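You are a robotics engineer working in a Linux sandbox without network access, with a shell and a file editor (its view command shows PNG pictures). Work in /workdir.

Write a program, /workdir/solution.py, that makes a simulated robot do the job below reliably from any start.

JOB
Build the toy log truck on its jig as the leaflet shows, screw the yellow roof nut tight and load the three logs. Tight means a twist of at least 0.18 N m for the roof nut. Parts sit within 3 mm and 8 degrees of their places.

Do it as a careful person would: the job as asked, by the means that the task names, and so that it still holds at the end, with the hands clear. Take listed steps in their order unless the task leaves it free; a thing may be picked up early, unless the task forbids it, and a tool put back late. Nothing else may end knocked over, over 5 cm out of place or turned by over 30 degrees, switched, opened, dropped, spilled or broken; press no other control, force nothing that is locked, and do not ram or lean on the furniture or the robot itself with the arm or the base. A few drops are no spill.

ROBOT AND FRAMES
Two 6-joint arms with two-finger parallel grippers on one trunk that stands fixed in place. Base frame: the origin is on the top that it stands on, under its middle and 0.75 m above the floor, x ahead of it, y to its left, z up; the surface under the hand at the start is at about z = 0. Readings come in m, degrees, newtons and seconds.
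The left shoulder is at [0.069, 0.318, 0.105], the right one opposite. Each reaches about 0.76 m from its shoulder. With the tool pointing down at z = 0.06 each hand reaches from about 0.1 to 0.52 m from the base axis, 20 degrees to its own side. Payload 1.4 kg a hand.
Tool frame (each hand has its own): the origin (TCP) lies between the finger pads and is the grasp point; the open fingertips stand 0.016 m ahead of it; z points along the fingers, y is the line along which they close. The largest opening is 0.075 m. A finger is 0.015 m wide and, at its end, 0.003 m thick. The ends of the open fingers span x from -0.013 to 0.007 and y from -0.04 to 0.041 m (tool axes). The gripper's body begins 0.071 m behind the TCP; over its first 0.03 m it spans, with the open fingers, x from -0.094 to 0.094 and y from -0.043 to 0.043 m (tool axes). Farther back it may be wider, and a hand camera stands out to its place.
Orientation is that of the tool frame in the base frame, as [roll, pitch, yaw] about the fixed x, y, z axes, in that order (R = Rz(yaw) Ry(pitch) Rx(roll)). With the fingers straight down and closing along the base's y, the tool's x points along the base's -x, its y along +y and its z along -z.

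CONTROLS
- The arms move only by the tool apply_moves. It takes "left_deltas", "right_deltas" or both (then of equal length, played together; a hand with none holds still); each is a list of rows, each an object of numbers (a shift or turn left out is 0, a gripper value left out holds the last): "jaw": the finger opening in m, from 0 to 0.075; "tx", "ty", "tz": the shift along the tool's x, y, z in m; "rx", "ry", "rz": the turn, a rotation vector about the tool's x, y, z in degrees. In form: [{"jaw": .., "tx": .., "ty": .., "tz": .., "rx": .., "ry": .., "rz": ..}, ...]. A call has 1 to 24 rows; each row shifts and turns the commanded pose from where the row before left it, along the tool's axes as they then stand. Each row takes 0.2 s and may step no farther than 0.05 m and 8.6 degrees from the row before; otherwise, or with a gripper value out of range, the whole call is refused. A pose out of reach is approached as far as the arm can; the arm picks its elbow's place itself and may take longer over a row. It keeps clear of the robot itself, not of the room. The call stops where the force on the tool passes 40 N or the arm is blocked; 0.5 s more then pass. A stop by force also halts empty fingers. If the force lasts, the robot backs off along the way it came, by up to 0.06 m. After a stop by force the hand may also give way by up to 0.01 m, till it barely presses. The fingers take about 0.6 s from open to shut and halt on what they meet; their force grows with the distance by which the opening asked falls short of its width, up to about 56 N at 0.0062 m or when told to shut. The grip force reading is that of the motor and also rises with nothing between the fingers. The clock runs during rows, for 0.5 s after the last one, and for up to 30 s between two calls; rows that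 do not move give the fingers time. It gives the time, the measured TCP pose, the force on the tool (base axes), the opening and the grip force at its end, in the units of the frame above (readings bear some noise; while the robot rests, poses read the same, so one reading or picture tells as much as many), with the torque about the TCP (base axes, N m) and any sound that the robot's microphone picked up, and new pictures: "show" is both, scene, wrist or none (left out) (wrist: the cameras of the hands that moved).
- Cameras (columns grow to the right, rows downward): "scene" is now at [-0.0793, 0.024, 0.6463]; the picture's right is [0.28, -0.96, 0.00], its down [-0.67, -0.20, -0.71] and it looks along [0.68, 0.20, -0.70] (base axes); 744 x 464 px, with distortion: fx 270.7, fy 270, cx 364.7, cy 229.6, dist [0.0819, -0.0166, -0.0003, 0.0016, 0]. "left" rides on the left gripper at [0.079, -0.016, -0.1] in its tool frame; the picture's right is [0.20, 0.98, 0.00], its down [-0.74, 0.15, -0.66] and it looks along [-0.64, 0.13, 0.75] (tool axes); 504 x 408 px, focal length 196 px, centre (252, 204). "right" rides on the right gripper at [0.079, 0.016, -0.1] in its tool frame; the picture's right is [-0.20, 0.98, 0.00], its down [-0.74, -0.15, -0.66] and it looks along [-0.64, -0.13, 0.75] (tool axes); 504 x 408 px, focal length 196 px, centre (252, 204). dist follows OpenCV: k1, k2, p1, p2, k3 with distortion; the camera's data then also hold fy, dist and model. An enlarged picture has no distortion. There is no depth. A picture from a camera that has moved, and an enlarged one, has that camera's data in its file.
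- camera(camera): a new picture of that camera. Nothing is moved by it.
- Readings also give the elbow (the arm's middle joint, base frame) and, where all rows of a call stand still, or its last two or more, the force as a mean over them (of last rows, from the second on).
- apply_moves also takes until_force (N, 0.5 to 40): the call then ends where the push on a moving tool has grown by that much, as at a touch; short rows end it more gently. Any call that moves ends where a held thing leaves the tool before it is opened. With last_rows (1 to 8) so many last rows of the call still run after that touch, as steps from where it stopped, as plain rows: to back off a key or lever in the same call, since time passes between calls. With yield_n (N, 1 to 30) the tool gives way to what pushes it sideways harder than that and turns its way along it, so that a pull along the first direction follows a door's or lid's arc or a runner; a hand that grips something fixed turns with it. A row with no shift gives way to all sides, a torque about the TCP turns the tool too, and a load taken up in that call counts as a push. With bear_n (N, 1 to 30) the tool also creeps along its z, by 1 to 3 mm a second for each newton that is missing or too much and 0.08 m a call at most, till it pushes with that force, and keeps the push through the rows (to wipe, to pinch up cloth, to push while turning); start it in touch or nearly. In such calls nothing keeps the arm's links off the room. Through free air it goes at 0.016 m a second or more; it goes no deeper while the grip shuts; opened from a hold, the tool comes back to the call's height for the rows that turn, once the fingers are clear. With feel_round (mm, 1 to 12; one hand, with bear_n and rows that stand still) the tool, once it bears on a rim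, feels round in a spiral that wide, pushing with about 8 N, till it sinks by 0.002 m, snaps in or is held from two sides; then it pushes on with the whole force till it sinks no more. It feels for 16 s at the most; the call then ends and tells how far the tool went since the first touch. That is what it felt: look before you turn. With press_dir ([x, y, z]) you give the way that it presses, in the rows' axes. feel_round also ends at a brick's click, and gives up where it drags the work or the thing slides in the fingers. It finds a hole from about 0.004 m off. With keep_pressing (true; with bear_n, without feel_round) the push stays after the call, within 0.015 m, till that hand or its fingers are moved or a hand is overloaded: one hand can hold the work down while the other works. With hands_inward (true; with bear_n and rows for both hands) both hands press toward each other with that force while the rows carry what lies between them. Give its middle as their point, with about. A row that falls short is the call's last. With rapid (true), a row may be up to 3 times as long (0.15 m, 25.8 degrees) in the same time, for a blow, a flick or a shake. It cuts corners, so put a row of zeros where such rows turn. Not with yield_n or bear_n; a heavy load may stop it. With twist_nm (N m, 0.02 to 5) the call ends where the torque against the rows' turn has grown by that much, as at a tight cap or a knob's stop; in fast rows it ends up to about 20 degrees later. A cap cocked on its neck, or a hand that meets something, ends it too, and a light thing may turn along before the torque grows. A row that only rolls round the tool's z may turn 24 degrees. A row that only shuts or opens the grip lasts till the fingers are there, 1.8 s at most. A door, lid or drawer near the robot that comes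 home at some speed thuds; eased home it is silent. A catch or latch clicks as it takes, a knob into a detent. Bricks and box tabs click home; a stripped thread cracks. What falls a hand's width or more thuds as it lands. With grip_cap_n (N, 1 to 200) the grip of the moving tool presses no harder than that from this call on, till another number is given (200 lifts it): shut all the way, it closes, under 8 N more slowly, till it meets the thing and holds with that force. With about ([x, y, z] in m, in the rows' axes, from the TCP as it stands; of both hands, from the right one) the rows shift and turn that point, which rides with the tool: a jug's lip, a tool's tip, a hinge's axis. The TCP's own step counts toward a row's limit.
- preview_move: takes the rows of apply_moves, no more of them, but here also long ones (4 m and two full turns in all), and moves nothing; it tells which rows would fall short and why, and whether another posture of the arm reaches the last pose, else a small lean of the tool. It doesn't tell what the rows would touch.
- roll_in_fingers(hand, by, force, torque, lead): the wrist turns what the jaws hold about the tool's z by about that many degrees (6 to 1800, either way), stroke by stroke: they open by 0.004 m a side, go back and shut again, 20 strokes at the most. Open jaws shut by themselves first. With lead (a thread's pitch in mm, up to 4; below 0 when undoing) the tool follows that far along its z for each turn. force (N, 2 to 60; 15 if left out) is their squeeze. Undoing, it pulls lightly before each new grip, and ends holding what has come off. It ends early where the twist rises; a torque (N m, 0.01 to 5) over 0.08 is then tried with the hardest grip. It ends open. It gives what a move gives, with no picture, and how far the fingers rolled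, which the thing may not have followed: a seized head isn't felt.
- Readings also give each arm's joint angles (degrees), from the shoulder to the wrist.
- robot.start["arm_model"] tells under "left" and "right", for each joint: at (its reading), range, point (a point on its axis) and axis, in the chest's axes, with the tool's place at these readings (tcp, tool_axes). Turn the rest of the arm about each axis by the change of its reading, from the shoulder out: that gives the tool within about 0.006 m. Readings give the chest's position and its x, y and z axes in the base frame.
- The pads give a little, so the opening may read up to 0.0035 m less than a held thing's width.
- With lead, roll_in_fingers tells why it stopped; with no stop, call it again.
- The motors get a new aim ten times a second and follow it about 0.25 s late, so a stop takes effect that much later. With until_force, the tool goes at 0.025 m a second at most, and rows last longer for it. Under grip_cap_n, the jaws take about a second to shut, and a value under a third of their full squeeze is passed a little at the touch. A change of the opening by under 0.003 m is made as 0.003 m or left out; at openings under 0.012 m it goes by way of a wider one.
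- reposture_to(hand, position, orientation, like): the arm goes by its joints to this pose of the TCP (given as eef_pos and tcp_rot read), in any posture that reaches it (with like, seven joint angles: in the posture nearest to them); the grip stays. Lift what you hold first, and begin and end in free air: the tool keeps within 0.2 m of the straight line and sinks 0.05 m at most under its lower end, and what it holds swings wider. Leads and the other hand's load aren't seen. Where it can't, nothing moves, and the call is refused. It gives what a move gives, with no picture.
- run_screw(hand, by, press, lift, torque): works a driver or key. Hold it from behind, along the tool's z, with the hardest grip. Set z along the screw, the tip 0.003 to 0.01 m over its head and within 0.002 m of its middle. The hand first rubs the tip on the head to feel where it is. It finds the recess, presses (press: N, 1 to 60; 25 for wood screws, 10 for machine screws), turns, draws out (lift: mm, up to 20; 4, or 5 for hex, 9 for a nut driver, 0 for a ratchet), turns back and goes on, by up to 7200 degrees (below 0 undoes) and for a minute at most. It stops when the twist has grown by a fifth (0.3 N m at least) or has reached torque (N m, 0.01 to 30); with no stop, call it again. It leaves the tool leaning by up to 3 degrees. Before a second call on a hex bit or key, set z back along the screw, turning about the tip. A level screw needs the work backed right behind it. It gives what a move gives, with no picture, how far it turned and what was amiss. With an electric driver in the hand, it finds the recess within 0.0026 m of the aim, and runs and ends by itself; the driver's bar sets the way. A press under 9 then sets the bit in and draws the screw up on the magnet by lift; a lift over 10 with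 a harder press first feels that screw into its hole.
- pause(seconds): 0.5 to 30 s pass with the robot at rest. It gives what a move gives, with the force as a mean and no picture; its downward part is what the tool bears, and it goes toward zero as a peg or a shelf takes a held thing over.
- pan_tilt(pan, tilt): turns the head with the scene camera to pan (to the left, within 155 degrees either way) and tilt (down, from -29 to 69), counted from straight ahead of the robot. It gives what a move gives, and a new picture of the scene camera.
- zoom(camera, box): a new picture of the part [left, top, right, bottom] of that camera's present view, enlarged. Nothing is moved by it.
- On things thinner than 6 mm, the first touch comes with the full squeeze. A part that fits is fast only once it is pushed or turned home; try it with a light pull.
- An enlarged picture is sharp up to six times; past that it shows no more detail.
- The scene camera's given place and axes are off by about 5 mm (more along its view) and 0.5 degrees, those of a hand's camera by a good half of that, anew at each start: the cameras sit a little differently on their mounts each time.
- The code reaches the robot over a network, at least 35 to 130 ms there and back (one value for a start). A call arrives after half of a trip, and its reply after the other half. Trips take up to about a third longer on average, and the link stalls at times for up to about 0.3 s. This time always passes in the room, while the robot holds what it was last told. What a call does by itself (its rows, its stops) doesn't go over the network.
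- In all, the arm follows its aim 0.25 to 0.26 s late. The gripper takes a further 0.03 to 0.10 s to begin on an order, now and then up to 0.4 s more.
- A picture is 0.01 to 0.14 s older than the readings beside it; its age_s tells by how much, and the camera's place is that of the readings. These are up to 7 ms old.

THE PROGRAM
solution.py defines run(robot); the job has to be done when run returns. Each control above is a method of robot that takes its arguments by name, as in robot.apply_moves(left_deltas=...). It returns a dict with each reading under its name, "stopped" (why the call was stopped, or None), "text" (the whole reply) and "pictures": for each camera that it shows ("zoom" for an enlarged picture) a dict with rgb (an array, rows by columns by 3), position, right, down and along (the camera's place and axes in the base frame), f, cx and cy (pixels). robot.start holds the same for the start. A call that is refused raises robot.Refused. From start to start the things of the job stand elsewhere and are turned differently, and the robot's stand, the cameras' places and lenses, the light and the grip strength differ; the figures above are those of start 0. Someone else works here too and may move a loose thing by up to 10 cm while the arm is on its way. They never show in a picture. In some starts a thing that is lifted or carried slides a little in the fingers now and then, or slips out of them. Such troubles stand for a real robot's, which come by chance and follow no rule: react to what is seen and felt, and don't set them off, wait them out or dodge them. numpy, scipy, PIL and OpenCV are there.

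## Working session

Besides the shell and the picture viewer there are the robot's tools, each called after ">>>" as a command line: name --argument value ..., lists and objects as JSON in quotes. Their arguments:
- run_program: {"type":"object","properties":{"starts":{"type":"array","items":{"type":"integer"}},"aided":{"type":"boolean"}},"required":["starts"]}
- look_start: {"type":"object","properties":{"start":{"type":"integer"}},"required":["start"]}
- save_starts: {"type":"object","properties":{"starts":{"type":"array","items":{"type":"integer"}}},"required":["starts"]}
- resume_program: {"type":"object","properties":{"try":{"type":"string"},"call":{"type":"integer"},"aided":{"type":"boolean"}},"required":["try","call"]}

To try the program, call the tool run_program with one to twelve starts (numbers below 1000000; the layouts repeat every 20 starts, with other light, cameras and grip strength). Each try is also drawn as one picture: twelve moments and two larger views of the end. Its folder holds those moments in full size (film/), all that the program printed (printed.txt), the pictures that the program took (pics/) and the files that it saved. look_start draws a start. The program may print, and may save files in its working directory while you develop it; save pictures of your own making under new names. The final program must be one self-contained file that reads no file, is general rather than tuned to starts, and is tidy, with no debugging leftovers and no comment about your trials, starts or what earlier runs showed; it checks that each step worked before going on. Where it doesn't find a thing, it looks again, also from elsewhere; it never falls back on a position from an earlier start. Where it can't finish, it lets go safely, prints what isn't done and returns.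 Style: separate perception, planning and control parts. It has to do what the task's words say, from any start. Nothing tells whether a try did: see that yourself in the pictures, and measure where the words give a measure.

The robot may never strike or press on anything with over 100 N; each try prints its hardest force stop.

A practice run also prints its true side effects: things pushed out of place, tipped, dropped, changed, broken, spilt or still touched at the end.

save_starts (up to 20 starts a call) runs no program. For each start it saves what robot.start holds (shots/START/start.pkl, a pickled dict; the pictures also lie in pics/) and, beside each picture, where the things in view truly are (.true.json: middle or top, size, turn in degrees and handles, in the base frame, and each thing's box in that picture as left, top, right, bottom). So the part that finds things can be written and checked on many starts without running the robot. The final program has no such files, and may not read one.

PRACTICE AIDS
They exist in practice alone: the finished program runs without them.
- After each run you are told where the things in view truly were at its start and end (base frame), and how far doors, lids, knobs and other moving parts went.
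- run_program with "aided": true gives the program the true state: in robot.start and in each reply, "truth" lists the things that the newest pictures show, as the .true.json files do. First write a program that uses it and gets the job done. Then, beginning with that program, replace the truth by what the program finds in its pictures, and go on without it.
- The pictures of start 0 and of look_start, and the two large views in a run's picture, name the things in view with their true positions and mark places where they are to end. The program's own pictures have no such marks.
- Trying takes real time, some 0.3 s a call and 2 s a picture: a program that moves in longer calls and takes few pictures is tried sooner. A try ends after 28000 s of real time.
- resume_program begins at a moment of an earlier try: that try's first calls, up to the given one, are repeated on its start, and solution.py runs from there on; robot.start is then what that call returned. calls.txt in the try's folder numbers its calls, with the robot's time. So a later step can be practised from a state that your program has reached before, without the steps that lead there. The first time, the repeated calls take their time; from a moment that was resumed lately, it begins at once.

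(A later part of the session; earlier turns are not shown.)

```bash
cd /workdir; cat src/i_planner.py src/j_arm.py
```

```text
# ======================================================================================================
# Planning: grasps, and ways for the hand
# ======================================================================================================

LIFT = 40 * MM
TAKING_ROOM, LEAVING_ROOM = 7.5 * MM, 3.0 * MM
GRIP_DEPTHS = {2.0: 0.0, 6.0: 0.1, 9.0: 0.3, 11.0: 0.8, 12.5: 2.0, 14.0: 3.5}
JOINT_MARGIN = 4 * DEG


class Mishap(Exception):
    """A step did not work out."""


@dataclass(eq=False)
class Grasp:
    """The tool's pose in the frame of the thing that it holds, and the point between the pads."""
    tool: np.ndarray
    point: np.ndarray
    width: float
    cost: float

    def opening(self, room):
        return round(float(np.clip(self.width + 2 * room, 0.014, 0.075)), 3)

    def turned(self, symmetry):
        return Grasp(symmetry @ self.tool, transform(symmetry, self.point), self.width, self.cost)

    def slid(self, thing):
        """The grasp as it is now that the held thing has slid and turned between the pads."""
        planned = inverse(self.tool)
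        step = difference(thing.kind.twin(thing.pose, planned), planned) * (1, 0, 1, 0, 1, 0)
        return Grasp(inverse(nudged(planned, step)), self.point, self.width, 0.0)


@lru_cache(maxsize=None)
def grasps_of(kind):
    grasps, angles = [], np.arange(0, 360, 10 if len(kind.symmetries) >= ROUND else 3) * DEG
    for grip, sign, (depth, cost) in itertools.product(kind.grips, (-1, 1), GRIP_DEPTHS.items()):
        closing, point = sign * grip.closing, np.multiply(grip.point, MM)
        ways = [rotation(closing * angle) @ np.roll(closing, 1) for angle in angles]
        for along in ways if grip.along is None else [grip.along]:
            axes = np.column_stack([cross(closing, along), closing, along])
            tool = frame(point + axes @ (grip.inset, 0, -depth) * MM, axes)
            grasps.append(Grasp(tool, point, grip.width * MM, grip.cost + cost))
    return grasps


@lru_cache(maxsize=None)
def fits_between_pads(kind, grasp):
    return gap(hand_shape(round(grasp.width + 1.5 * MM, 4)), grasp.tool, [(kind.shape, np.eye(4))], MM) > 0


class Station:
    """A pose at which a thing is taken or left, with the cost of each grasp there in each of the thing's symmetries.

    The costs begin as lower bounds, and take in collisions and sight only as the search comes to them.
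    """

    def __init__(self, bench, thing, grasps, pose, room=TAKING_ROOM, lift=LIFT, most_lean=75 * DEG):
        self.bench, self.thing, self.grasps, self.pose, self.room, self.lift = bench, thing, grasps, pose, room, lift
        tools = pose @ np.array(thing.kind.symmetries) @ np.array([grasp.tool for grasp in self.grasps])[:, None]
        lean = np.arccos(np.clip(-tools[..., 2, 2], -1, 1))
        possible = lean < most_lean
        tools, hand = tools[possible], hand_shape(self.grasps[0].opening(room))
        outermost = hand.points[ConvexHull(hand.points).vertices]
        level = min(bench.level(transform(pose, thing.shape.middle)), transform(pose, thing.shape.points)[:, 2].min())
        floor = (tools[:, 2, :3] @ outermost.T).min(1) + tools[:, 2, 3] - level
        joints, lifted = (bench.hand.joints_for(raised(tools, height)) for height in (0, 0.75 * lift))
        margin = np.minimum(bench.kinematics.margin(joints), bench.kinematics.margin(lifted))
        costs = ((lean[possible] / 0.6) ** 2 + (joints[:, 5] / 3) ** 2
                 + np.maximum(1.5 - margin / (10 * DEG), 0) + np.maximum(1 - floor / (3 * MM), 0))
        for count, failed in enumerate(bench.shunned):
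            apart = np.sum((tools - failed)[:, :3, 3] ** 2, 1) / 0.02 ** 2 + np.sum((tools - failed)[:, :3, :3] ** 2, (1, 2)) / 0.4
            costs += (0.7 + 0.3 * count) * np.exp(-apart)
        self.costs = np.full(lean.shape, np.inf, np.float32)
        self.costs[possible] = np.where((margin > JOINT_MARGIN) & (floor > 0), costs, np.inf)
        self.costs += np.float32([[grasp.cost / 2] for grasp in self.grasps])
        self.checked = np.zeros(lean.shape, bool)
        self.least, self.doubt = self.costs.min(1), 0.0

    def prefer_long_strokes(self):
        """For a round thing that is to be turned: a grasp costs more for each turn of it nearby that is out of reach."""
        barred = sum(np.isinf(np.roll(self.costs, steps, 1)) for steps in range(-7, 8))
        self.costs += np.where(barred > 4, np.inf, 0.25 * barred)
        self.least = self.costs.min(1)

    def best(self, index):
        return self.grasps[index].turned(self.thing.kind.symmetries[self.costs[index].argmin()])

    def confirm(self, index):
        """Whether a grasp's least cost was final. If not it is worked out, and the hope for the others sinks a little."""
        entry = index, self.costs[index].argmin()
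        if self.checked[entry]:
            return True
        self.checked[entry] = True
        if fits_between_pads(self.thing.kind, self.grasps[index]):
            self.costs[entry] += self.surroundings_cost(self.best(index)) - self.doubt
        else:
            self.costs[index] = np.inf
        if np.isfinite(self.costs[entry]):
            self.doubt += 0.015
            self.costs[~self.checked] += 0.015
        self.least = self.costs.min(1)
        return False

    def surroundings_cost(self, grasp):
        """What a grasp loses by passing close to other things, and by their hiding the thing from the hand camera."""
        bench, shape, hand = self.bench, self.thing.shape, hand_shape(grasp.opening(self.room))
        tool, bodies, room = self.pose @ grasp.tool, bench.obstacles(self.thing), 8 * MM
        for height in np.linspace(0, self.lift, 3 + int(self.lift / 0.04)):
            pose = raised(tool, height)
            room = gap(hand, pose, bodies + bench.own_limbs(pose), room)
            if room < 1.2 * MM or gap(hand, pose, [(shape, self.pose), *bench.ground()], MM) < 0:
                return np.inf
        if not self.clears_own_arm(hand, pose):
            return np.inf
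        points, eye = transform(self.pose, shape.probes[::3]), transform(tool, bench.mount[:3, 3])
        hidden = np.any([other.hides(transform(inverse(pose), points), transform(inverse(pose), eye))
                         for other, pose in bodies], 0)
        return (1 - room / (8 * MM)) * 2 + hidden.mean() * 2

    def clears_own_arm(self, hand, pose):
        """Whether the hand can rise straight up from a pose until it is well away from the arm's foot."""
        for height in np.arange(0, 0.1, 0.008):
            room = gap(hand, raised(pose, height), self.bench.own_limbs(raised(pose, height)), 0.025)
            if not 1.2 * MM < room < 0.025:
                break
        return room > 1.2 * MM


class InHand:
    """Stands for the station of a thing that is already held, by the first of the grasps."""

    def __init__(self, grasps):
        self.grasps, self.least, self.room = grasps, np.r_[0, np.full(len(grasps) - 1, np.inf)], 0.0

    def best(self, index):
        return self.grasps[index]

    def confirm(self, _):
        return True


@dataclass
class Transfer:
    """How a thing is taken, and the hand's pose where it is left: on its seat, or on the mat to be taken anew."""
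    grasp: Grasp
    hand: np.ndarray
    destination: np.ndarray
    direct: bool
    room: float = 0.0

    @classmethod
    def of(cls, take, leave, index, direct):
        return cls(take.best(index), leave.pose @ leave.best(index).tool, leave.pose, direct, take.room)


def cheapest_chain(start, layers, goal):
    """The cheapest hops from start to goal through one (leave, take, cost) of each layer: (take, leave, grasp index)."""
    while True:
        holding, choices = goal.least, []
        for layer in reversed(layers):
            onward = np.array([take.least for _, take, _ in layer]) + holding
            totals = np.array([leave.least + cost for leave, _, cost in layer]) + onward.min(1)[:, None]
            choices.insert(0, (totals.argmin(0), onward.argmin(1)))
            holding = totals.min(0)
        take, index, hops = start, (start.least + holding).argmin(), []
        if not np.isfinite(start.least[index] + holding[index]):
            return None
        for layer, (stop_for, grasp_after) in zip(layers, choices):
            hops.append((take, layer[stop_for[index]][0], index))
            take, index = layer[stop_for[index]][1], grasp_after[stop_for[index]]
        hops.append((take, goal, index))
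        if all([station.confirm(index) for take, leave, index in hops for station in (take, leave)]):
            return hops


class Planner:
    def __init__(self, bench):
        self.bench, self.kinematics = bench, bench.kinematics

    def seat_station(self, thing, seat, grasps):
        station = Station(self.bench, thing, grasps, raised(self.bench.seat_pose(seat), seat.drop * MM), LEAVING_ROOM,
                          (seat.gates[0] - seat.drop + 10) * MM, (15 if seat.screwed else 75) * DEG)
        if seat.screwed:
            station.prefer_long_strokes()
        return station

    def taking_station(self, thing, grasps):
        """Where a loose thing is hemmed in, the fingers come with less room."""
        for room in (TAKING_ROOM, LEAVING_ROOM):
            station = Station(self.bench, thing, grasps, thing.world(), room)
            if cheapest_chain(station, [], station):
                return station
        raise Mishap(f"the {thing.kind.name} cannot be gripped where it is")

    def transfer(self, thing, seat, held_by=None):
        """The next hop that brings a thing to its seat, by way of up to two stops on the mat if need be."""
        grasps = ([held_by] if held_by else []) + grasps_of(thing.kind)
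        start = InHand(grasps) if held_by else self.taking_station(thing, grasps)
        goal = self.seat_station(thing, seat, grasps)
        hops = cheapest_chain(start, [], goal)
        if hops is None:
            stops = self.stops(thing, grasps)
            hops = stops and (cheapest_chain(start, [stops], goal) or cheapest_chain(start, [stops, stops], goal))
        if not hops:
            raise Mishap(f"no way is found to bring the {seat.name} from where it is to its place")
        return Transfer.of(*hops[0], direct=len(hops) == 1)

    def grip_in_place(self, thing, seat):
        """How the hand can hold a thing that is on its seat."""
        station = self.seat_station(thing, seat, grasps_of(thing.kind))
        hops = cheapest_chain(station, [], station)
        if hops is None:
            raise Mishap(f"the {seat.name} cannot be gripped in its place")
        return Transfer.of(*hops[0], direct=True)

    def setting_down(self, thing, grasp):
        """A way to be rid of a held thing at a free spot: in a steady rest if there is one, else as it hangs."""
        stops = self.stops(thing, [grasp])
        hops = stops and cheapest_chain(InHand([grasp]), [stops], InHand([grasp]))
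        if hops:
            return Transfer.of(*hops[0], direct=False)
        spot, hand, base = self.free_spot(thing), self.bench.hand.pose, self.kinematics.base
        hand = turned_about(hand, base, Z * angle_about(Z, thing.middle() - base, spot - base))
        middle = transform(hand @ thing.pose, thing.shape.middle)
        hand = shifted(hand, np.r_[spot[:2] - middle[:2], spot[2] - self.lowest(hand)])
        return Transfer(grasp, hand, hand @ thing.pose, False)

    def free_spot(self, thing):
        """The place on the mat with the most room round it, within easy reach."""
        bench = self.bench
        x, y = (np.arange(-size / 2 + 50, size / 2 - 49, 20) * MM for size in MAT_SIZE)
        spots = transform(bench.one(MAT).pose, [(*spot, MAT_TOP * MM) for spot in itertools.product(x, y)])
        points = np.vstack([transform(pose, shape.probes[::5]) for shape, pose in bench.obstacles(thing) + bench.chocks])
        room = np.linalg.norm(spots[:, None, :2] - points[:, :2], axis=2).min(1)
        reach = np.linalg.norm((spots - self.kinematics.base)[:, :2], axis=1)
        return spots[np.argmax(np.minimum(room, thing.shape.radius + 0.09) - 0.5 * np.maximum(np.abs(reach - 0.32) - 0.04, 0))]

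    def stops(self, thing, grasps):
        """(leave, take, cost) for each steady way to put a thing down at a free spot."""
        bench, shape, spot, stops = self.bench, thing.shape, self.free_spot(thing), []
        for rest in (rest for rest in thing.kind.rests if rest.period or rest.forgives):
            for yaw in np.arange(0, max(rest.period, 1), 30) * DEG:
                pose = rest.pose(0, 0, spot[2], yaw)
                pose = shifted(pose, (spot - transform(pose, shape.middle)) * (1, 1, 0))
                if gap(shape, pose, bench.obstacles(thing)) < 12 * MM:
                    continue
                take = Station(bench, thing, grasps, pose)
                stops.append((take, take, 0.0))
                for way in np.arange(0, 360, 90 if rest.period else 30) * DEG if rest.forgives else ():
                    leaning = nudged(pose, np.r_[0, 0, 0, rotation(Z * (yaw + way)) @ X * rest.forgives * DEG])
                    leaning = raised(leaning, spot[2] - transform(leaning, shape.points)[:, 2].min())
                    stops.append((Station(bench, thing, grasps, leaning), take, 1.0))
        return stops

    def reachable(self, poses, margin=DEG):
        return self.kinematics.margin(self.bench.hand.joints_for(np.asarray(poses))) > margin

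    def leaned(self, pose, pivot, margin):
        """The pose turned about a point as far as the joints need to keep a margin; mostly the fingers lean outward."""
        hand, spare = self.bench.hand, margin + DEG / 2
        joints = hand.joints_for(pose)
        axes, relief = self.kinematics.screws(joints)[1], np.clip(joints, *(self.kinematics.limits + (spare, -spare)).T) - joints
        pose, leans = turned_about(pose, pivot, relief[4:] @ axes[4:]), np.r_[0:9, 9:60:3] * DEG
        poses = np.array([turned_about(pose, pivot, -axes[3] * lean) for lean in leans])
        return poses[np.argmax(np.minimum(self.kinematics.margin(hand.joints_for(poses)), margin) - leans / 100)]

    def lifted(self, pose, height):
        """The pose at a height, unless it is higher already."""
        pose = raised(pose, max(height - pose[2, 3], 0))
        return self.leaned(pose, pose[:3, 3], JOINT_MARGIN)

    def line(self, start, end):
        step = difference(end, start)
        count = int(np.linalg.norm(step[:3]) / 0.012 + np.linalg.norm(step[3:]) / (6 * DEG)) + 1
        return [nudged(start, step * share) for share in np.arange(1, count + 1) / count]

    def swing(self, start, end):
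        """Poses along which all joints turn evenly."""
        first, last = self.bench.hand.joints_for(start), self.bench.hand.joints_for(end)
        count = int(np.abs(last - first) @ (0.35, 0.3, 0.3, 0.1, 0.1, 0.12) / 0.014) + 1
        return [self.bench.hand.pose_at(first + (last - first) * share) for share in np.arange(1, count + 1) / count]

    def room(self, pose, limit):
        """The room round the hand and what it holds."""
        bench, held = self.bench, self.bench.held()
        bodies = bench.obstacles(held) + bench.own_limbs(pose) + bench.ground()
        limit = gap(hand_shape(round(bench.opening, 3)), pose, bodies, limit)
        return limit if held is None else gap(held.shape, pose @ held.pose, bodies, limit)

    def lowest(self, pose):
        """The height of the lowest point of the hand and what it holds."""
        held = self.bench.held()
        bodies = [(hand_shape(0.075), pose)] + ([] if held is None else [(held.shape, pose @ held.pose)])
        return min(transform(body_pose, shape.points)[:, 2].min() for shape, body_pose in bodies)

    def stroke(self, pose, point):
        """How far the hand can turn from a pose about the upright through a point: (clockwise, anticlockwise)."""
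        limits = []
        for way in (-1, 1):
            angles = way * np.arange(0, 120, 4) * DEG
            poses = np.array([turned_about(raised(pose, 2 * MM), point, Z * angle) for angle in angles])
            limits.append(angles[max(np.cumprod(self.reachable(poses, JOINT_MARGIN)).sum() - 1, 0)])
        return limits

    def way_up(self, rise):
        start = self.bench.hand.pose
        return [self.lifted(start, start[2, 3] + height) for height in np.linspace(0, rise, 5)[1:]]

    def route(self, goal):
        """Poses that lead the hand to a goal: up, across and down. It crosses above things that it may not know of."""
        start = self.bench.hand.pose
        step = difference(goal, start)
        if np.linalg.norm(step[:2]) < 10 * MM and np.linalg.norm(step[3:]) < 12 * DEG:
            return self.line(start, goal)
        unknown = 0.085 if self.bench.one(CHASSIS) else 0.15
        first_room, last_room = (self.room(pose, 0.012) - 1.5 * MM for pose in (start, goal))
        for wanted, height in itertools.product((0.018, 0.009, 0.003, 0.0), np.arange(0.1, 0.32, 0.015)):
            first, last = self.lifted(start, height), self.lifted(goal, height)
            up, down = self.line(start, first), self.line(last, goal)
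            if min(self.lowest(first), self.lowest(last)) > unknown and self.reachable([first, last, *down]).all():
                across = self.swing(first, last)
                legs = (down, min(last_room, wanted)), (up, min(first_room, wanted)), (across, max(wanted, 0.003))
                if all(self.room(pose, need) >= need for poses, need in legs for pose in poses):
                    return up + across + down
        raise Mishap("the hand has no free way")


# ======================================================================================================
# Control: the working arm
# ======================================================================================================

class Arm:
    """Brings the true hand to poses. `aim` is the commanded pose, which the soft joints trail by droop and friction."""
    FRICTION = 0.17 * DEG

    def __init__(self, robot, bench):
        self.robot, self.bench, self.hand, self.kinematics = robot, bench, bench.hand, bench.kinematics
        self.reply, self.aim, self.droop = robot.start, tool_reading(robot.start), np.zeros(6)

    def _note(self, reply):
        self.reply, self.bench.opening = reply, reply["left_width"]
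        self.bench.belief.move_hand(self.hand, tool_reading(reply))

    def _rows(self, aims, smooth):
        """Rows that pass through the aims; if `smooth`, those that one row can span are skipped."""
        def span(aim):
            length, angle = distance(aim, last)
            return max(length / 0.035, angle / (8.4 * DEG))

        rows, last = [], self.aim
        for aim, following in zip(aims, [*aims[1:], None]):
            if smooth and following is not None and span(following) < 1:
                continue
            count = int(span(aim)) + 1
            step = difference(aim, last) / count
            for _ in range(count):
                local = step.reshape(2, 3) @ last[:3, :3]
                rows.append(dict(zip(("tx", "ty", "tz", "rx", "ry", "rz"), np.r_[local[0], local[1] / DEG].tolist())))
                last = nudged(last, step)
        return rows + [{}]

    def _play(self, joint_aims, smooth, **options):
        """Commands the joints through a series of angles. Any stop but one by a twist that was asked for is a mishap."""
        if self.kinematics.margin(joint_aims).min() < -5 * DEG:
            raise Mishap("a pose is out of reach")
        aims = [self.kinematics.forward(joints) for joints in joint_aims]
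        rows = self._rows(aims, smooth)
        for first in range(0, len(rows), 24):
            self._note(self.robot.apply_moves(left_deltas=rows[first:first + 24], **options))
            if self.reply["stopped"] or "out of reach" in self.reply["text"]:
                self.aim = tool_reading(self.reply)
                reason = self.reply["stopped"] or "out of reach"
                if "torque" in reason:
                    return
                if "left the tool" in reason and self.bench.held():
                    self.bench.held().missed = True
                raise Mishap(f"the arm was stopped ({reason})")
        self.aim = aims[-1]

    def follow(self, poses, free=True, smooth=True, **options):
        """Moves through true hand poses in one go, learning the droop if in free air: the step still missing."""
        joints = np.array([self.hand.joints, *(self.hand.joints_for(pose) for pose in poses)])
        aims = joints[1:] + self.droop
        aims[-1] += self.FRICTION * np.tanh((joints[-1] - joints[-2]) / (0.2 * DEG))
        self._play(aims, smooth, **options)
        if free:
            if np.abs(joints[-1] - self.hand.joints).max() > 6 * DEG:
                self.aim = tool_reading(self.reply)
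                raise Mishap("the arm did not get where it was sent")
            trust = min(0.25 + np.abs(joints[-1] - joints[0]).max() / (30 * DEG), 0.75)
            self.droop += trust * np.clip(joints[-1] - self.hand.joints, -DEG / 2, DEG / 2)
        return difference(poses[-1], self.hand.pose)

    def settle(self, pose, tolerance=0.8 * MM, tries=3):
        """Corrects in free air until the hand is at a pose."""
        for _ in range(tries):
            length, angle = distance(pose, self.hand.pose)
            if length < tolerance and angle < 0.5 * DEG:
                break
            self.follow([pose])

    def lower(self, pose, stride, give):
        """Comes straight down onto a pose in strides, till the hand stays back by more than `give`: the lag."""
        drop, lag = self.hand.pose[2, 3] - pose[2, 3], 0.0
        for height in np.linspace(drop, 0, max(int(drop / stride), 0) + 2)[1:]:
            lag = -self.follow([raised(pose, height)], free=False)[2]
            if lag > give:
                return lag + height
        return lag

    def wiggle(self, pose, sway):
        """Gets in line over a pose and comes down onto it while circling and twisting, which eases a part into its hole."""
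        poses, start = [], difference(self.hand.pose, pose)
        for share in np.linspace(0, 1, 24)[1:]:
            phase, size = 6 * np.pi * share, sway * min(1, 5 * share ** 2 + share, 6 * (1 - share))
            circling = np.array([np.cos(phase), np.sin(phase), 0, 0, 0, 8 * np.sin(phase * 2 / 3)])
            left = np.maximum(1 - share / np.array([0.15, 0.15, 0.75, 0.15, 0.15, 0.15]), 0)
            poses.append(nudged(pose, start * left + size * circling))
        self.follow(poses, free=False, smooth=False)

    def ease(self, pose):
        """Stops pressing: commands a pose at the height that the hand has."""
        self.follow([raised(pose, self.hand.pose[2, 3] - pose[2, 3])], free=False)

    def twist(self):
        """The torque with which the hand turns clockwise, seen from above."""
        return self.reply["left_moment"][2]

    def jaw(self, opening):
        if opening == 0 or abs(opening - self.bench.opening) > 2 * MM:
            self._note(self.robot.apply_moves(left_deltas=[{"jaw": float(opening)}]))
```

```bash
cd /workdir; cat src/g_belief.py src/h_eyes.py
```

```text
# ======================================================================================================
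# Perception: one Kalman filter over the cameras, the arm's errors and the poses of all things
# ======================================================================================================

class Node:
    """An uncertain pose in its parent's frame, or in the base frame if it has no parent."""

    def __init__(self, pose, parent=None):
        self.pose, self.parent, self.span = pose, parent, None

    def world(self):
        return self.pose if self.parent is None else self.parent.world() @ self.pose

    def twists(self):
        """What each of the node's unknowns does to its pose, as a step about the base's origin."""
        axes = np.eye(3) if self.parent is None else self.parent.world()[:3, :3]
        return carry(-self.world()[:3, 3]) @ block_diag(axes, axes)

    def correct(self, step):
        self.pose = nudged(self.pose, step)


class Thing(Node):
    def __init__(self, kind, pose, parent=None):
        super().__init__(pose, parent)
        self.kind, self.shape, self.missed = kind, kind.shape, False

    def middle(self):
        return transform(self.world(), self.shape.middle)

    def surroundings(self, margin=8 * MM):
        return transform(self.world(), corners(self.shape.middle, np.ptp(self.shape.points, axis=0) / 2 + margin))


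class Hand(Node):
    """The true tool pose.

    The arm's stand is somewhat off its place, and each joint is off its reading by a fixed offset, by sag and by
    some wandering play.
    """
    STAND = spread((14, 6, 4), (0.3, 0.8, 0.1))
    OFFSET, SAG = np.array([1.0, 1.0, 1.5, 3.5, 3.0, 3.0]) * DEG, np.full(6, 4 * DEG)
    PLAY = np.array([0.35, 0.3, 0.3, 0.4, 0.4, 0.4]) * DEG

    def __init__(self, kinematics, reading):
        super().__init__(reading)
        self.kinematics, self.joints = kinematics, kinematics.inverse(reading)
        self.stand, self.errors = Node(np.eye(4)), np.zeros(18)

    def effect(self, joints):
        points, axes = self.kinematics.screws(joints)
        weight = transform(self.kinematics.forward(joints), (-0.03, 0, -0.1))
        return np.hstack([np.eye(6), np.diag(np.sum(axes * np.cross(weight - points, -Z), 1)), np.eye(6)])

    def true_joints(self, joints):
        return joints + self.effect(joints) @ self.errors

    def twists(self):
        points, axes = self.kinematics.screws(self.true_joints(self.joints))
        points, axes = transform(self.stand.pose, points), axes @ self.stand.pose[:3, :3].T
        return np.hstack([self.stand.twists(), np.vstack([np.cross(points, axes).T, axes.T]) @ self.effect(self.joints)])

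    def correct(self, step):
        self.stand.correct(step[:6])
        self.errors += step[6:]
        self.pose = self.pose_at(self.joints)

    def pose_at(self, joints):
        """Where the tool truly is when the joints read so."""
        return self.stand.pose @ self.kinematics.forward(self.true_joints(joints))

    def joints_for(self, poses):
        """What the joints must read for the tool to truly be at a pose, or at a stack of poses."""
        joints = self.kinematics.inverse(inverse(self.stand.pose) @ poses)
        return joints - self.effect(joints if joints.ndim == 1 else self.joints) @ self.errors

    def limbs(self, pose):
        """The (shape, pose) of the arm's limbs, from the foot out, with the tool at a pose."""
        links = self.kinematics.links(self.kinematics.inverse(inverse(self.stand.pose) @ pose))
        return [(shape, self.stand.pose @ link) for shape, link in zip(self.kinematics.limbs, links)]


class Belief:
    def __init__(self):
        self.nodes, self.covariance = [], np.zeros((0, 0))

    def add(self, node, covariance):
        node.span = slice(len(self.covariance), len(self.covariance) + len(covariance))
        self.nodes.append(node)
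        self.covariance = block_diag(self.covariance, covariance)
        return node

    def reset(self, node, pose, parent, covariance):
        node.pose, node.parent = pose, parent
        self.covariance[node.span, :] = self.covariance[:, node.span] = 0
        self.covariance[node.span, node.span] = covariance

    def loosen(self, node, covariance):
        self.covariance[node.span, node.span] += covariance

    def shake(self, hand, angle):
        """Allows for the joints' giving way under a load."""
        play = slice(hand.span.stop - 6, hand.span.stop)
        self.covariance[play, play] += np.eye(6) * angle ** 2

    def move_hand(self, hand, reading):
        """Takes a new reading; the farther the joints went, the less of their play is still known."""
        joints = hand.kinematics.inverse(reading)
        moved = np.abs(joints - hand.joints)
        kept = np.exp(-moved / (6 * DEG) - moved.sum() / (60 * DEG) - 0.005)
        play = slice(hand.span.stop - 6, hand.span.stop)
        self.covariance[play, :] *= kept[:, None]
        self.covariance[:, play] *= kept
        self.covariance[play, play] += np.diag(hand.PLAY ** 2 * (1 - kept ** 2))
        hand.joints = joints
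        hand.correct(np.r_[np.zeros(18), (kept - 1) * hand.errors[12:]])

    def rates(self, node, viewer):
        """How the unknowns move a node as it is seen from another."""
        rates = np.zeros((6, len(self.covariance)))
        for sign, link in ((1, node), (-1, viewer)):
            while link is not None:
                rates[:, link.span] += sign * link.twists()
                link = link.parent
        return carry(node.world()[:3, 3]) @ rates

    def expect(self, node, viewer):
        rates = self.rates(node, viewer)
        return Fit(node.world(), rates @ self.covariance @ rates.T + spread(0.01, 0.01))

    def absorb(self, node, viewer, fit):
        """Takes in a fit that was made with expect(node, viewer) as its prior."""
        rates, prior = self.rates(node, viewer), self.expect(node, viewer)
        gain = self.covariance @ rates.T @ np.linalg.inv(prior.spread)
        viewpoint = viewer.world()
        for _ in range(2):
            step = gain @ difference(fit.pose, viewpoint @ inverse(viewer.world()) @ node.world())
            for other in self.nodes:
                other.correct(step[other.span])
        self.covariance -= gain @ (prior.spread - fit.spread) @ gain.T
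        self.covariance = (self.covariance + self.covariance.T) / 2


def tool_reading(reply, side="left"):
    return frame(reply[f"{side}_eef_pos"], Rotation.from_euler("xyz", reply[f"{side}_tcp_rot"], degrees=True).as_matrix())


def camera_reading(picture):
    axes = np.column_stack([picture["right"], picture["down"], picture["along"]])
    return frame(picture["position"], Rotation.from_matrix(axes).as_matrix())


class Bench:
    """All that is known: the working hand, the cameras, and the things found so far.

    The hand camera sees a held thing with the same error each time: `semblance` is where it seems to be.
    """

    def __init__(self, start):
        chest = frame(start["chest position"], np.transpose(start["chest axes"]))
        self.kinematics = Kinematics(start["arm_model"]["left"], chest)
        self.idle_hand = hand_shape(0.075), tool_reading(start, "right")
        self.mount = inverse(tool_reading(start)) @ camera_reading(start["pictures"]["left"])
        self.belief = Belief()
        self.hand = self.belief.add(Hand(self.kinematics, tool_reading(start)),
                                    block_diag(Hand.STAND, np.diag(np.r_[Hand.OFFSET, Hand.SAG, Hand.PLAY] ** 2)))
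        self.cameras = {"left": self.belief.add(Node(self.mount, self.hand), spread(3, 0.35)),
                        "scene": self.belief.add(Node(camera_reading(start["pictures"]["scene"])), spread(5, 0.5))}
        self.semblance = self.belief.add(Node(np.eye(4)), spread(0, 0))
        self.opening = start["left_width"]
        self.things, self.shunned, self.chocks = [], [], []

    def add(self, kind, pose, covariance, parent=None):
        self.things.append(self.belief.add(Thing(kind, pose, parent), covariance))
        return self.things[-1]

    def put_in_hand(self, thing, pose, covariance):
        """Takes a thing to be held at a pose in the tool frame; the covariance is that of a step about the TCP."""
        self.belief.reset(thing, pose, self.hand, carry(pose[:3, 3]) @ covariance @ carry(pose[:3, 3]).T)
        eye = transform(inverse(pose), self.mount[:3, 3])
        self.belief.reset(self.semblance, np.eye(4), thing, model_error(thing.shape.probes, eye, 0.12 * MM, np.zeros(3)))

    def forget(self, thing):
        self.things.remove(thing)

    def all(self, kind):
        return [thing for thing in self.things if thing.kind is kind]

    def one(self, kind):
        return next(iter(self.all(kind)), None)

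    def lacks(self, kind):
        return len(self.all(kind)) < kind.count

    def loose(self, kind):
        return [thing for thing in self.all(kind) if thing.parent is None]

    def held(self):
        return next((thing for thing in self.things if thing.parent is self.hand), None)

    def bodies(self, *without):
        return [(thing.shape, thing.world()) for thing in self.things if thing not in without]

    def obstacles(self, without):
        return self.bodies(without, self.one(MAT)) + [self.idle_hand, (TRUNK, np.eye(4))]

    def ground(self):
        return [(TABLE, np.eye(4))] + [(mat.shape, mat.pose) for mat in self.all(MAT)]

    def own_limbs(self, hand_pose):
        """The working arm's foot and upper arm, with the hand at a pose."""
        return self.hand.limbs(hand_pose)[:2]

    def seat_pose(self, seat):
        return self.one(seat.base).world() @ seat.pose

    def robot_screens(self, camera):
        """The robot's own parts that can come into a camera's view."""
        hand = hand_shape(round(self.opening, 3), camera == "scene"), self.hand.pose
        return [hand, *self.hand.limbs(self.hand.pose)] if camera == "scene" else [hand]

    def level(self, point):
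        """The height of the mat or the table under a thing's middle; one at the mat's very edge is on the mat."""
        local = transform(inverse(self.one(MAT).pose), point)
        return MAT_TOP * MM if np.all(np.abs(local[:2]) < np.array(MAT_SIZE) * MM / 2 + 6 * MM) else 0.0


# ======================================================================================================
# Perception: taking pictures and keeping the bench up to date with them
# ======================================================================================================

CONFIRMED, CONVINCING = 0.42, 0.65
SLIPPED = spread((4, 0.6, 4), (1.5, 7, 1.5))
PUSHED = spread((4, 4, 2), (1.5, 1.5, 4))


class Eyes:
    def __init__(self, robot, bench):
        self.robot, self.bench, self.belief = robot, bench, bench.belief
        self.lenses = {camera: robot.start["pictures"][camera] for camera in bench.cameras}
        self.mat_colours = {}

    def zoom_box(self, camera, points):
        """The part of the camera's whole picture that holds the points."""
        lens = self.lenses[camera]
        size = np.array(lens["rgb"].shape[1::-1])
        if points is None:
            return [0, 0, *size.tolist()]
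        local = transform(inverse(self.bench.cameras[camera].world()), points)
        local[:, 2] = np.maximum(local[:, 2], 0.6 * np.linalg.norm(local[:, :2], axis=1))
        matrix = np.array([[lens["f"], 0, lens["cx"]], [0, lens.get("fy", lens["f"]), lens["cy"]], [0, 0, 1]])
        pixels = cv2.projectPoints(local, np.zeros(3), np.zeros(3), matrix, np.float64(lens.get("dist", np.zeros(5))))[0]
        low, high = np.clip(pixels.min((0, 1)), 0, size), np.clip(pixels.max((0, 1)), 0, size)
        half = size / 2 * np.clip(((high - low) / size).max(), 1 / 6 if camera == "scene" else 1 / 3.5, 1)
        middle = np.clip((low + high) / 2, half, size - half)
        return [int(value) for value in np.r_[middle - half, middle + half]]

    def picture(self, camera, points=None):
        """A new view in balanced colours, enlarged to the points if any are given."""
        bench = self.bench
        picture = self.robot.zoom(camera=camera, box=self.zoom_box(camera, points))["pictures"]["zoom"]
        if camera == "left":
            self.belief.move_hand(bench.hand, camera_reading(picture) @ inverse(bench.mount))
        view, mat = View.of(picture, bench.cameras[camera].world(), camera), bench.one(MAT)
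        colour = mat and mat_colour(view, mat.pose, self.screens(camera, mat))
        if colour is not None:
            self.mat_colours[camera] = colour
        return view.balanced(self.mat_colours.get(camera, MAT_COLOUR))

    def screens(self, camera, thing=None):
        return self.bench.bodies(thing, self.bench.one(MAT)) + self.bench.robot_screens(camera)

    def aim_head(self, point):
        scene = self.bench.cameras["scene"]
        sight = point - scene.pose[:3, 3]
        tilt = np.clip(np.arctan2(-sight[2], np.hypot(*sight[:2])) / DEG, -29, 69)
        picture = self.robot.pan_tilt(pan=float(np.arctan2(sight[1], sight[0]) / DEG), tilt=float(tilt))["pictures"]["scene"]
        pose = camera_reading(picture) @ inverse(camera_reading(self.lenses["scene"])) @ scene.pose
        self.lenses["scene"] = picture
        self.belief.reset(scene, pose, None, spread(5, 0.5))

    def sight(self, view, thing):
        """Measures a thing in a view."""
        viewer = self.bench.cameras[view.camera]
        seen = self.bench.semblance if thing.parent is viewer.parent is self.bench.hand else thing
        view.pose = viewer.world()
        fit = align(view, thing.shape, self.belief.expect(seen, viewer), self.screens(view.camera, thing))
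        if fit.support > CONFIRMED:
            self.belief.absorb(seen, viewer, fit)
            thing.missed = False
        elif fit.count > 40 and fit.support < 0.25:
            thing.missed = True
        view.pose = viewer.world()
        return fit

    def watch(self, thing, views, *others):
        """Measures a loose or held thing, which may have jumped, in views that were taken together: its fits."""
        bench, held = self.bench, thing.parent is self.bench.hand
        fits = [self.study(view, [*others, thing], 5 if len(views) == 1 else 3)[thing] for view in views]
        for view in views:
            view.pose = bench.cameras[view.camera].world()
        axes = block_diag(*[bench.hand.pose[:3, :3]] * 2) @ carry(thing.pose[:3, 3])
        prior = self.belief.expect(thing, bench.cameras[views[0].camera])
        prior.spread += axes @ SLIPPED @ axes.T if held else PUSHED
        pose = better_pose(thing.shape, prior, [(view, self.screens(view.camera, thing)) for view in views])
        if pose is None:
            return fits
        if held:
            bench.put_in_hand(thing, inverse(bench.hand.pose) @ pose, SLIPPED / 9)
        else:
            self.belief.reset(thing, pose, None, PUSHED / 4)
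        return [self.sight(view, thing) for view in views]

    def locate_hand(self, view):
        """Fits all resting things as one body, since one alone could be taken for its like: whether they were found."""
        bench, belief, whole = self.bench, self.belief, Shape()
        mat, viewer, held = bench.one(MAT), bench.cameras["left"], bench.held()
        for thing in bench.things:
            if thing is not held and thing.kind not in (JIG, LEAFLET):
                whole.include(thing.shape, inverse(mat.pose) @ thing.world())
        screens = bench.robot_screens("left") + ([(held.shape, held.world())] if held else [])
        before = belief.covariance.copy()
        for doubt in (0, 1.5 * DEG, 3 * DEG):
            belief.shake(bench.hand, doubt)
            prior = belief.expect(mat, viewer)
            fit = align(view, whole, prior, screens)
            if fit.support > CONFIRMED:
                fit.spread = np.linalg.inv(np.linalg.inv(prior.spread) + np.linalg.inv(fit.spread + spread(2, 0.4)))
                belief.absorb(mat, viewer, fit)
                view.pose = viewer.world()
                return True
        belief.covariance = before
        return False

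    def look(self, camera, points=None, watched=(), landmarks=5):
        return self.study(self.picture(camera, points), watched, landmarks)

    def take_bearings(self):
        """Finds where the hand truly is from a wide view of the bench: the view, or None if that fails."""
        view = self.picture("left")
        if not self.locate_hand(view):
            return None
        self.study(view, landmarks=9)
        return view

    def study(self, view, watched=(), landmarks=5):
        """Measures the watched things and those that show the most edges, the plainest first: their fits."""
        prominence = {thing: len(sample_edges(view, thing.shape, thing.world(), self.screens(view.camera, thing), 12))
                      / (1 + 9 * (thing.kind is MAT))
                      for thing in self.bench.things if thing.kind not in (JIG, LEAFLET) and not thing.missed}
        others = sorted((thing for thing in prominence if prominence[thing] and thing not in watched), key=prominence.get)
        things = sorted([*others[::-1][:landmarks], *watched], key=lambda thing: -prominence.get(thing, 0))
        return {thing: self.sight(view, thing) for thing in things}

    def calibrate_mount(self):
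        """Finds where the hand camera sits from the outline of the empty fingers."""
        bench, camera = self.bench, self.bench.cameras["left"]
        shape = finger_shape(bench.opening)
        view = self.picture("left", transform(bench.hand.pose, shape.points))
        fit = align(view, shape, self.belief.expect(bench.hand, camera), ())
        if fit.support > CONFIRMED:
            self.belief.absorb(bench.hand, camera, fit)
        return fit.support > CONFIRMED

    def find_mat(self):
        """Finds the mat and turns the head to it."""
        for _ in range(2):
            found = find_mat(self.picture("scene"))
            if found is None:
                return False
            self.aim_head(found[0][:3, 3])
        self.mat_colours["scene"] = found[1]
        self.bench.add(MAT, found[0], spread((8, 8, 0.1), (0.02, 0.02, 1.5)))
        self.look("scene")
        return True

    def find_leaflet(self):
        """Looks for the leaflet behind the mat."""
        view, mat = self.picture("scene"), self.bench.one(MAT)
        places = [mat.pose @ frame((MAT_SIZE[0] * MM / 2 + 0.03, y, 0)) for y in np.arange(-0.4, 0.45, 0.1)]
        priors = [Fit(pose, spread((20, 35, 0.3), (0.2, 0.2, 2))) for pose in places]
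        best = max((align(view, LEAFLET.shape, prior, self.screens("scene")) for prior in priors), key=lambda fit: fit.support)
        if best.support > CONFIRMED:
            self.bench.add(LEAFLET, best.pose, spread(3, 0.5))

    def candidates(self, view, kind, any_way):
        """(score, fit, prior covariance) for each place in a view where a thing may lie: level, or in `any_way`."""
        bench, screens = self.bench, self.screens(view.camera)
        rim = Shape().solid(block(*np.outer(np.add(MAT_SIZE, 40), (-0.5, 0.5)), (0, 40)), "mat")
        zone = view.silhouette(rim.solids, bench.one(MAT).pose) | (view.camera == "left" or kind.paint not in ("wood", "pine"))

        def rated(fit, covariance, rarity):
            whole = view.contains(view.project(transform(fit.pose, kind.shape.points))[0]).mean()
            painted = min(paint_cover(view, kind, fit.pose) / 0.6, 1)
            near = 0.1 < np.linalg.norm((fit.pose[:3, 3] - bench.kinematics.base)[:2]) < 0.8
            return fit.support * near * whole * painted * fit.count / (fit.count + 3) - rarity, fit, covariance

        found, supports = [], bench.bodies() + bench.ground()[:1]
        for rest in kind.rests:
            fits = detect(view, kind, rest, bench.level, zone, screens)
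            found += [rated(fit, RESTING, rest.rarity) for fit in fits]
            for fit in sorted(fits, key=lambda fit: -fit.support)[:2 * any_way]:
                found.append(rated(*propped_up(view, kind.shape, fit.pose, supports, screens), rest.rarity + 0.1))
        return found

    def is_free(self, kind, pose):
        """Whether a thing at this pose would lie neither in the robot or another thing, nor in the place of its like."""
        bench, middle = self.bench, transform(pose, kind.shape.middle)
        others = [thing for thing in bench.things if thing.kind is not MAT and (kind, thing.kind) != (STAKE, RACK)]
        bodies = [(thing.shape, thing.world()) for thing in others] + bench.own_limbs(bench.hand.pose) + [bench.idle_hand]
        return (gap(kind.shape, pose, bodies) > -3 * MM
                and all(np.linalg.norm(thing.middle() - middle) > 7 * MM for thing in others if thing.kind is kind))

    def adopt(self, views, kind, least_score, any_way=False):
        """Adds the best-looking things of a kind to the bench, as far as some are missing."""
        bench, viewer = self.bench, self.bench.cameras[views[0].camera]
        found = [(*candidate, view) for view in views for candidate in self.candidates(view, kind, any_way)]
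        for score, fit, covariance, view in sorted(found, key=lambda item: -item[0]):
            if score > least_score and bench.lacks(kind) and self.is_free(kind, fit.pose):
                thing = bench.add(kind, fit.pose, covariance)
                if kind is CHASSIS:
                    bench.add(JIG, np.eye(4), spread(1, 0.5), thing)
                fit = refine(view, kind.shape, self.belief.expect(thing, viewer), fit.pose, self.screens(view.camera, thing))
                self.belief.absorb(thing, viewer, fit)

    def examine(self, camera, thing):
        """Looks closely at a loose thing: whether it lies as was thought, as far as it shows.

        It is turned round if it fits better so; if it fits poorly, a better fit nearby takes its place.
        """
        bench = self.bench
        view = self.picture(camera, thing.surroundings(15 * MM))
        fit, = self.watch(thing, [view])
        turned_round = Fit(turned_about(thing.world(), thing.middle(), Z * np.pi), PUSHED)
        if refine(view, thing.shape, turned_round, turned_round.pose, self.screens(camera, thing)).support > fit.support + 0.05:
            self.belief.reset(thing, turned_round.pose, None, PUSHED)
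            fit = self.sight(view, thing)
        if fit.count < 30 or fit.support > CONVINCING:
            return True
        bench.forget(thing)
        known = len(bench.things)
        self.adopt([view], thing.kind, max(fit.support + 0.05, CONFIRMED), any_way=True)
        if len(bench.things) == known and fit.support > CONFIRMED:
            bench.things.append(thing)
        return thing in bench.things

    def survey(self, kinds, least_score=0.5):
        """Searches the mat and its surroundings, through the scene camera, for missing things of these kinds."""
        mat = self.bench.one(MAT)
        views = [self.picture("scene", transform(mat.pose, corners((0, y, 0.02), (0.23, 0.2, 0.02))))
                 for y in np.linspace(-0.33, 0.33, 4)]
        for view in views:
            self.study(view)
        for kind in kinds:
            for view in views:
                view.pose = self.bench.cameras["scene"].world()
            if self.bench.lacks(kind):
                self.adopt(views, kind, least_score)
```

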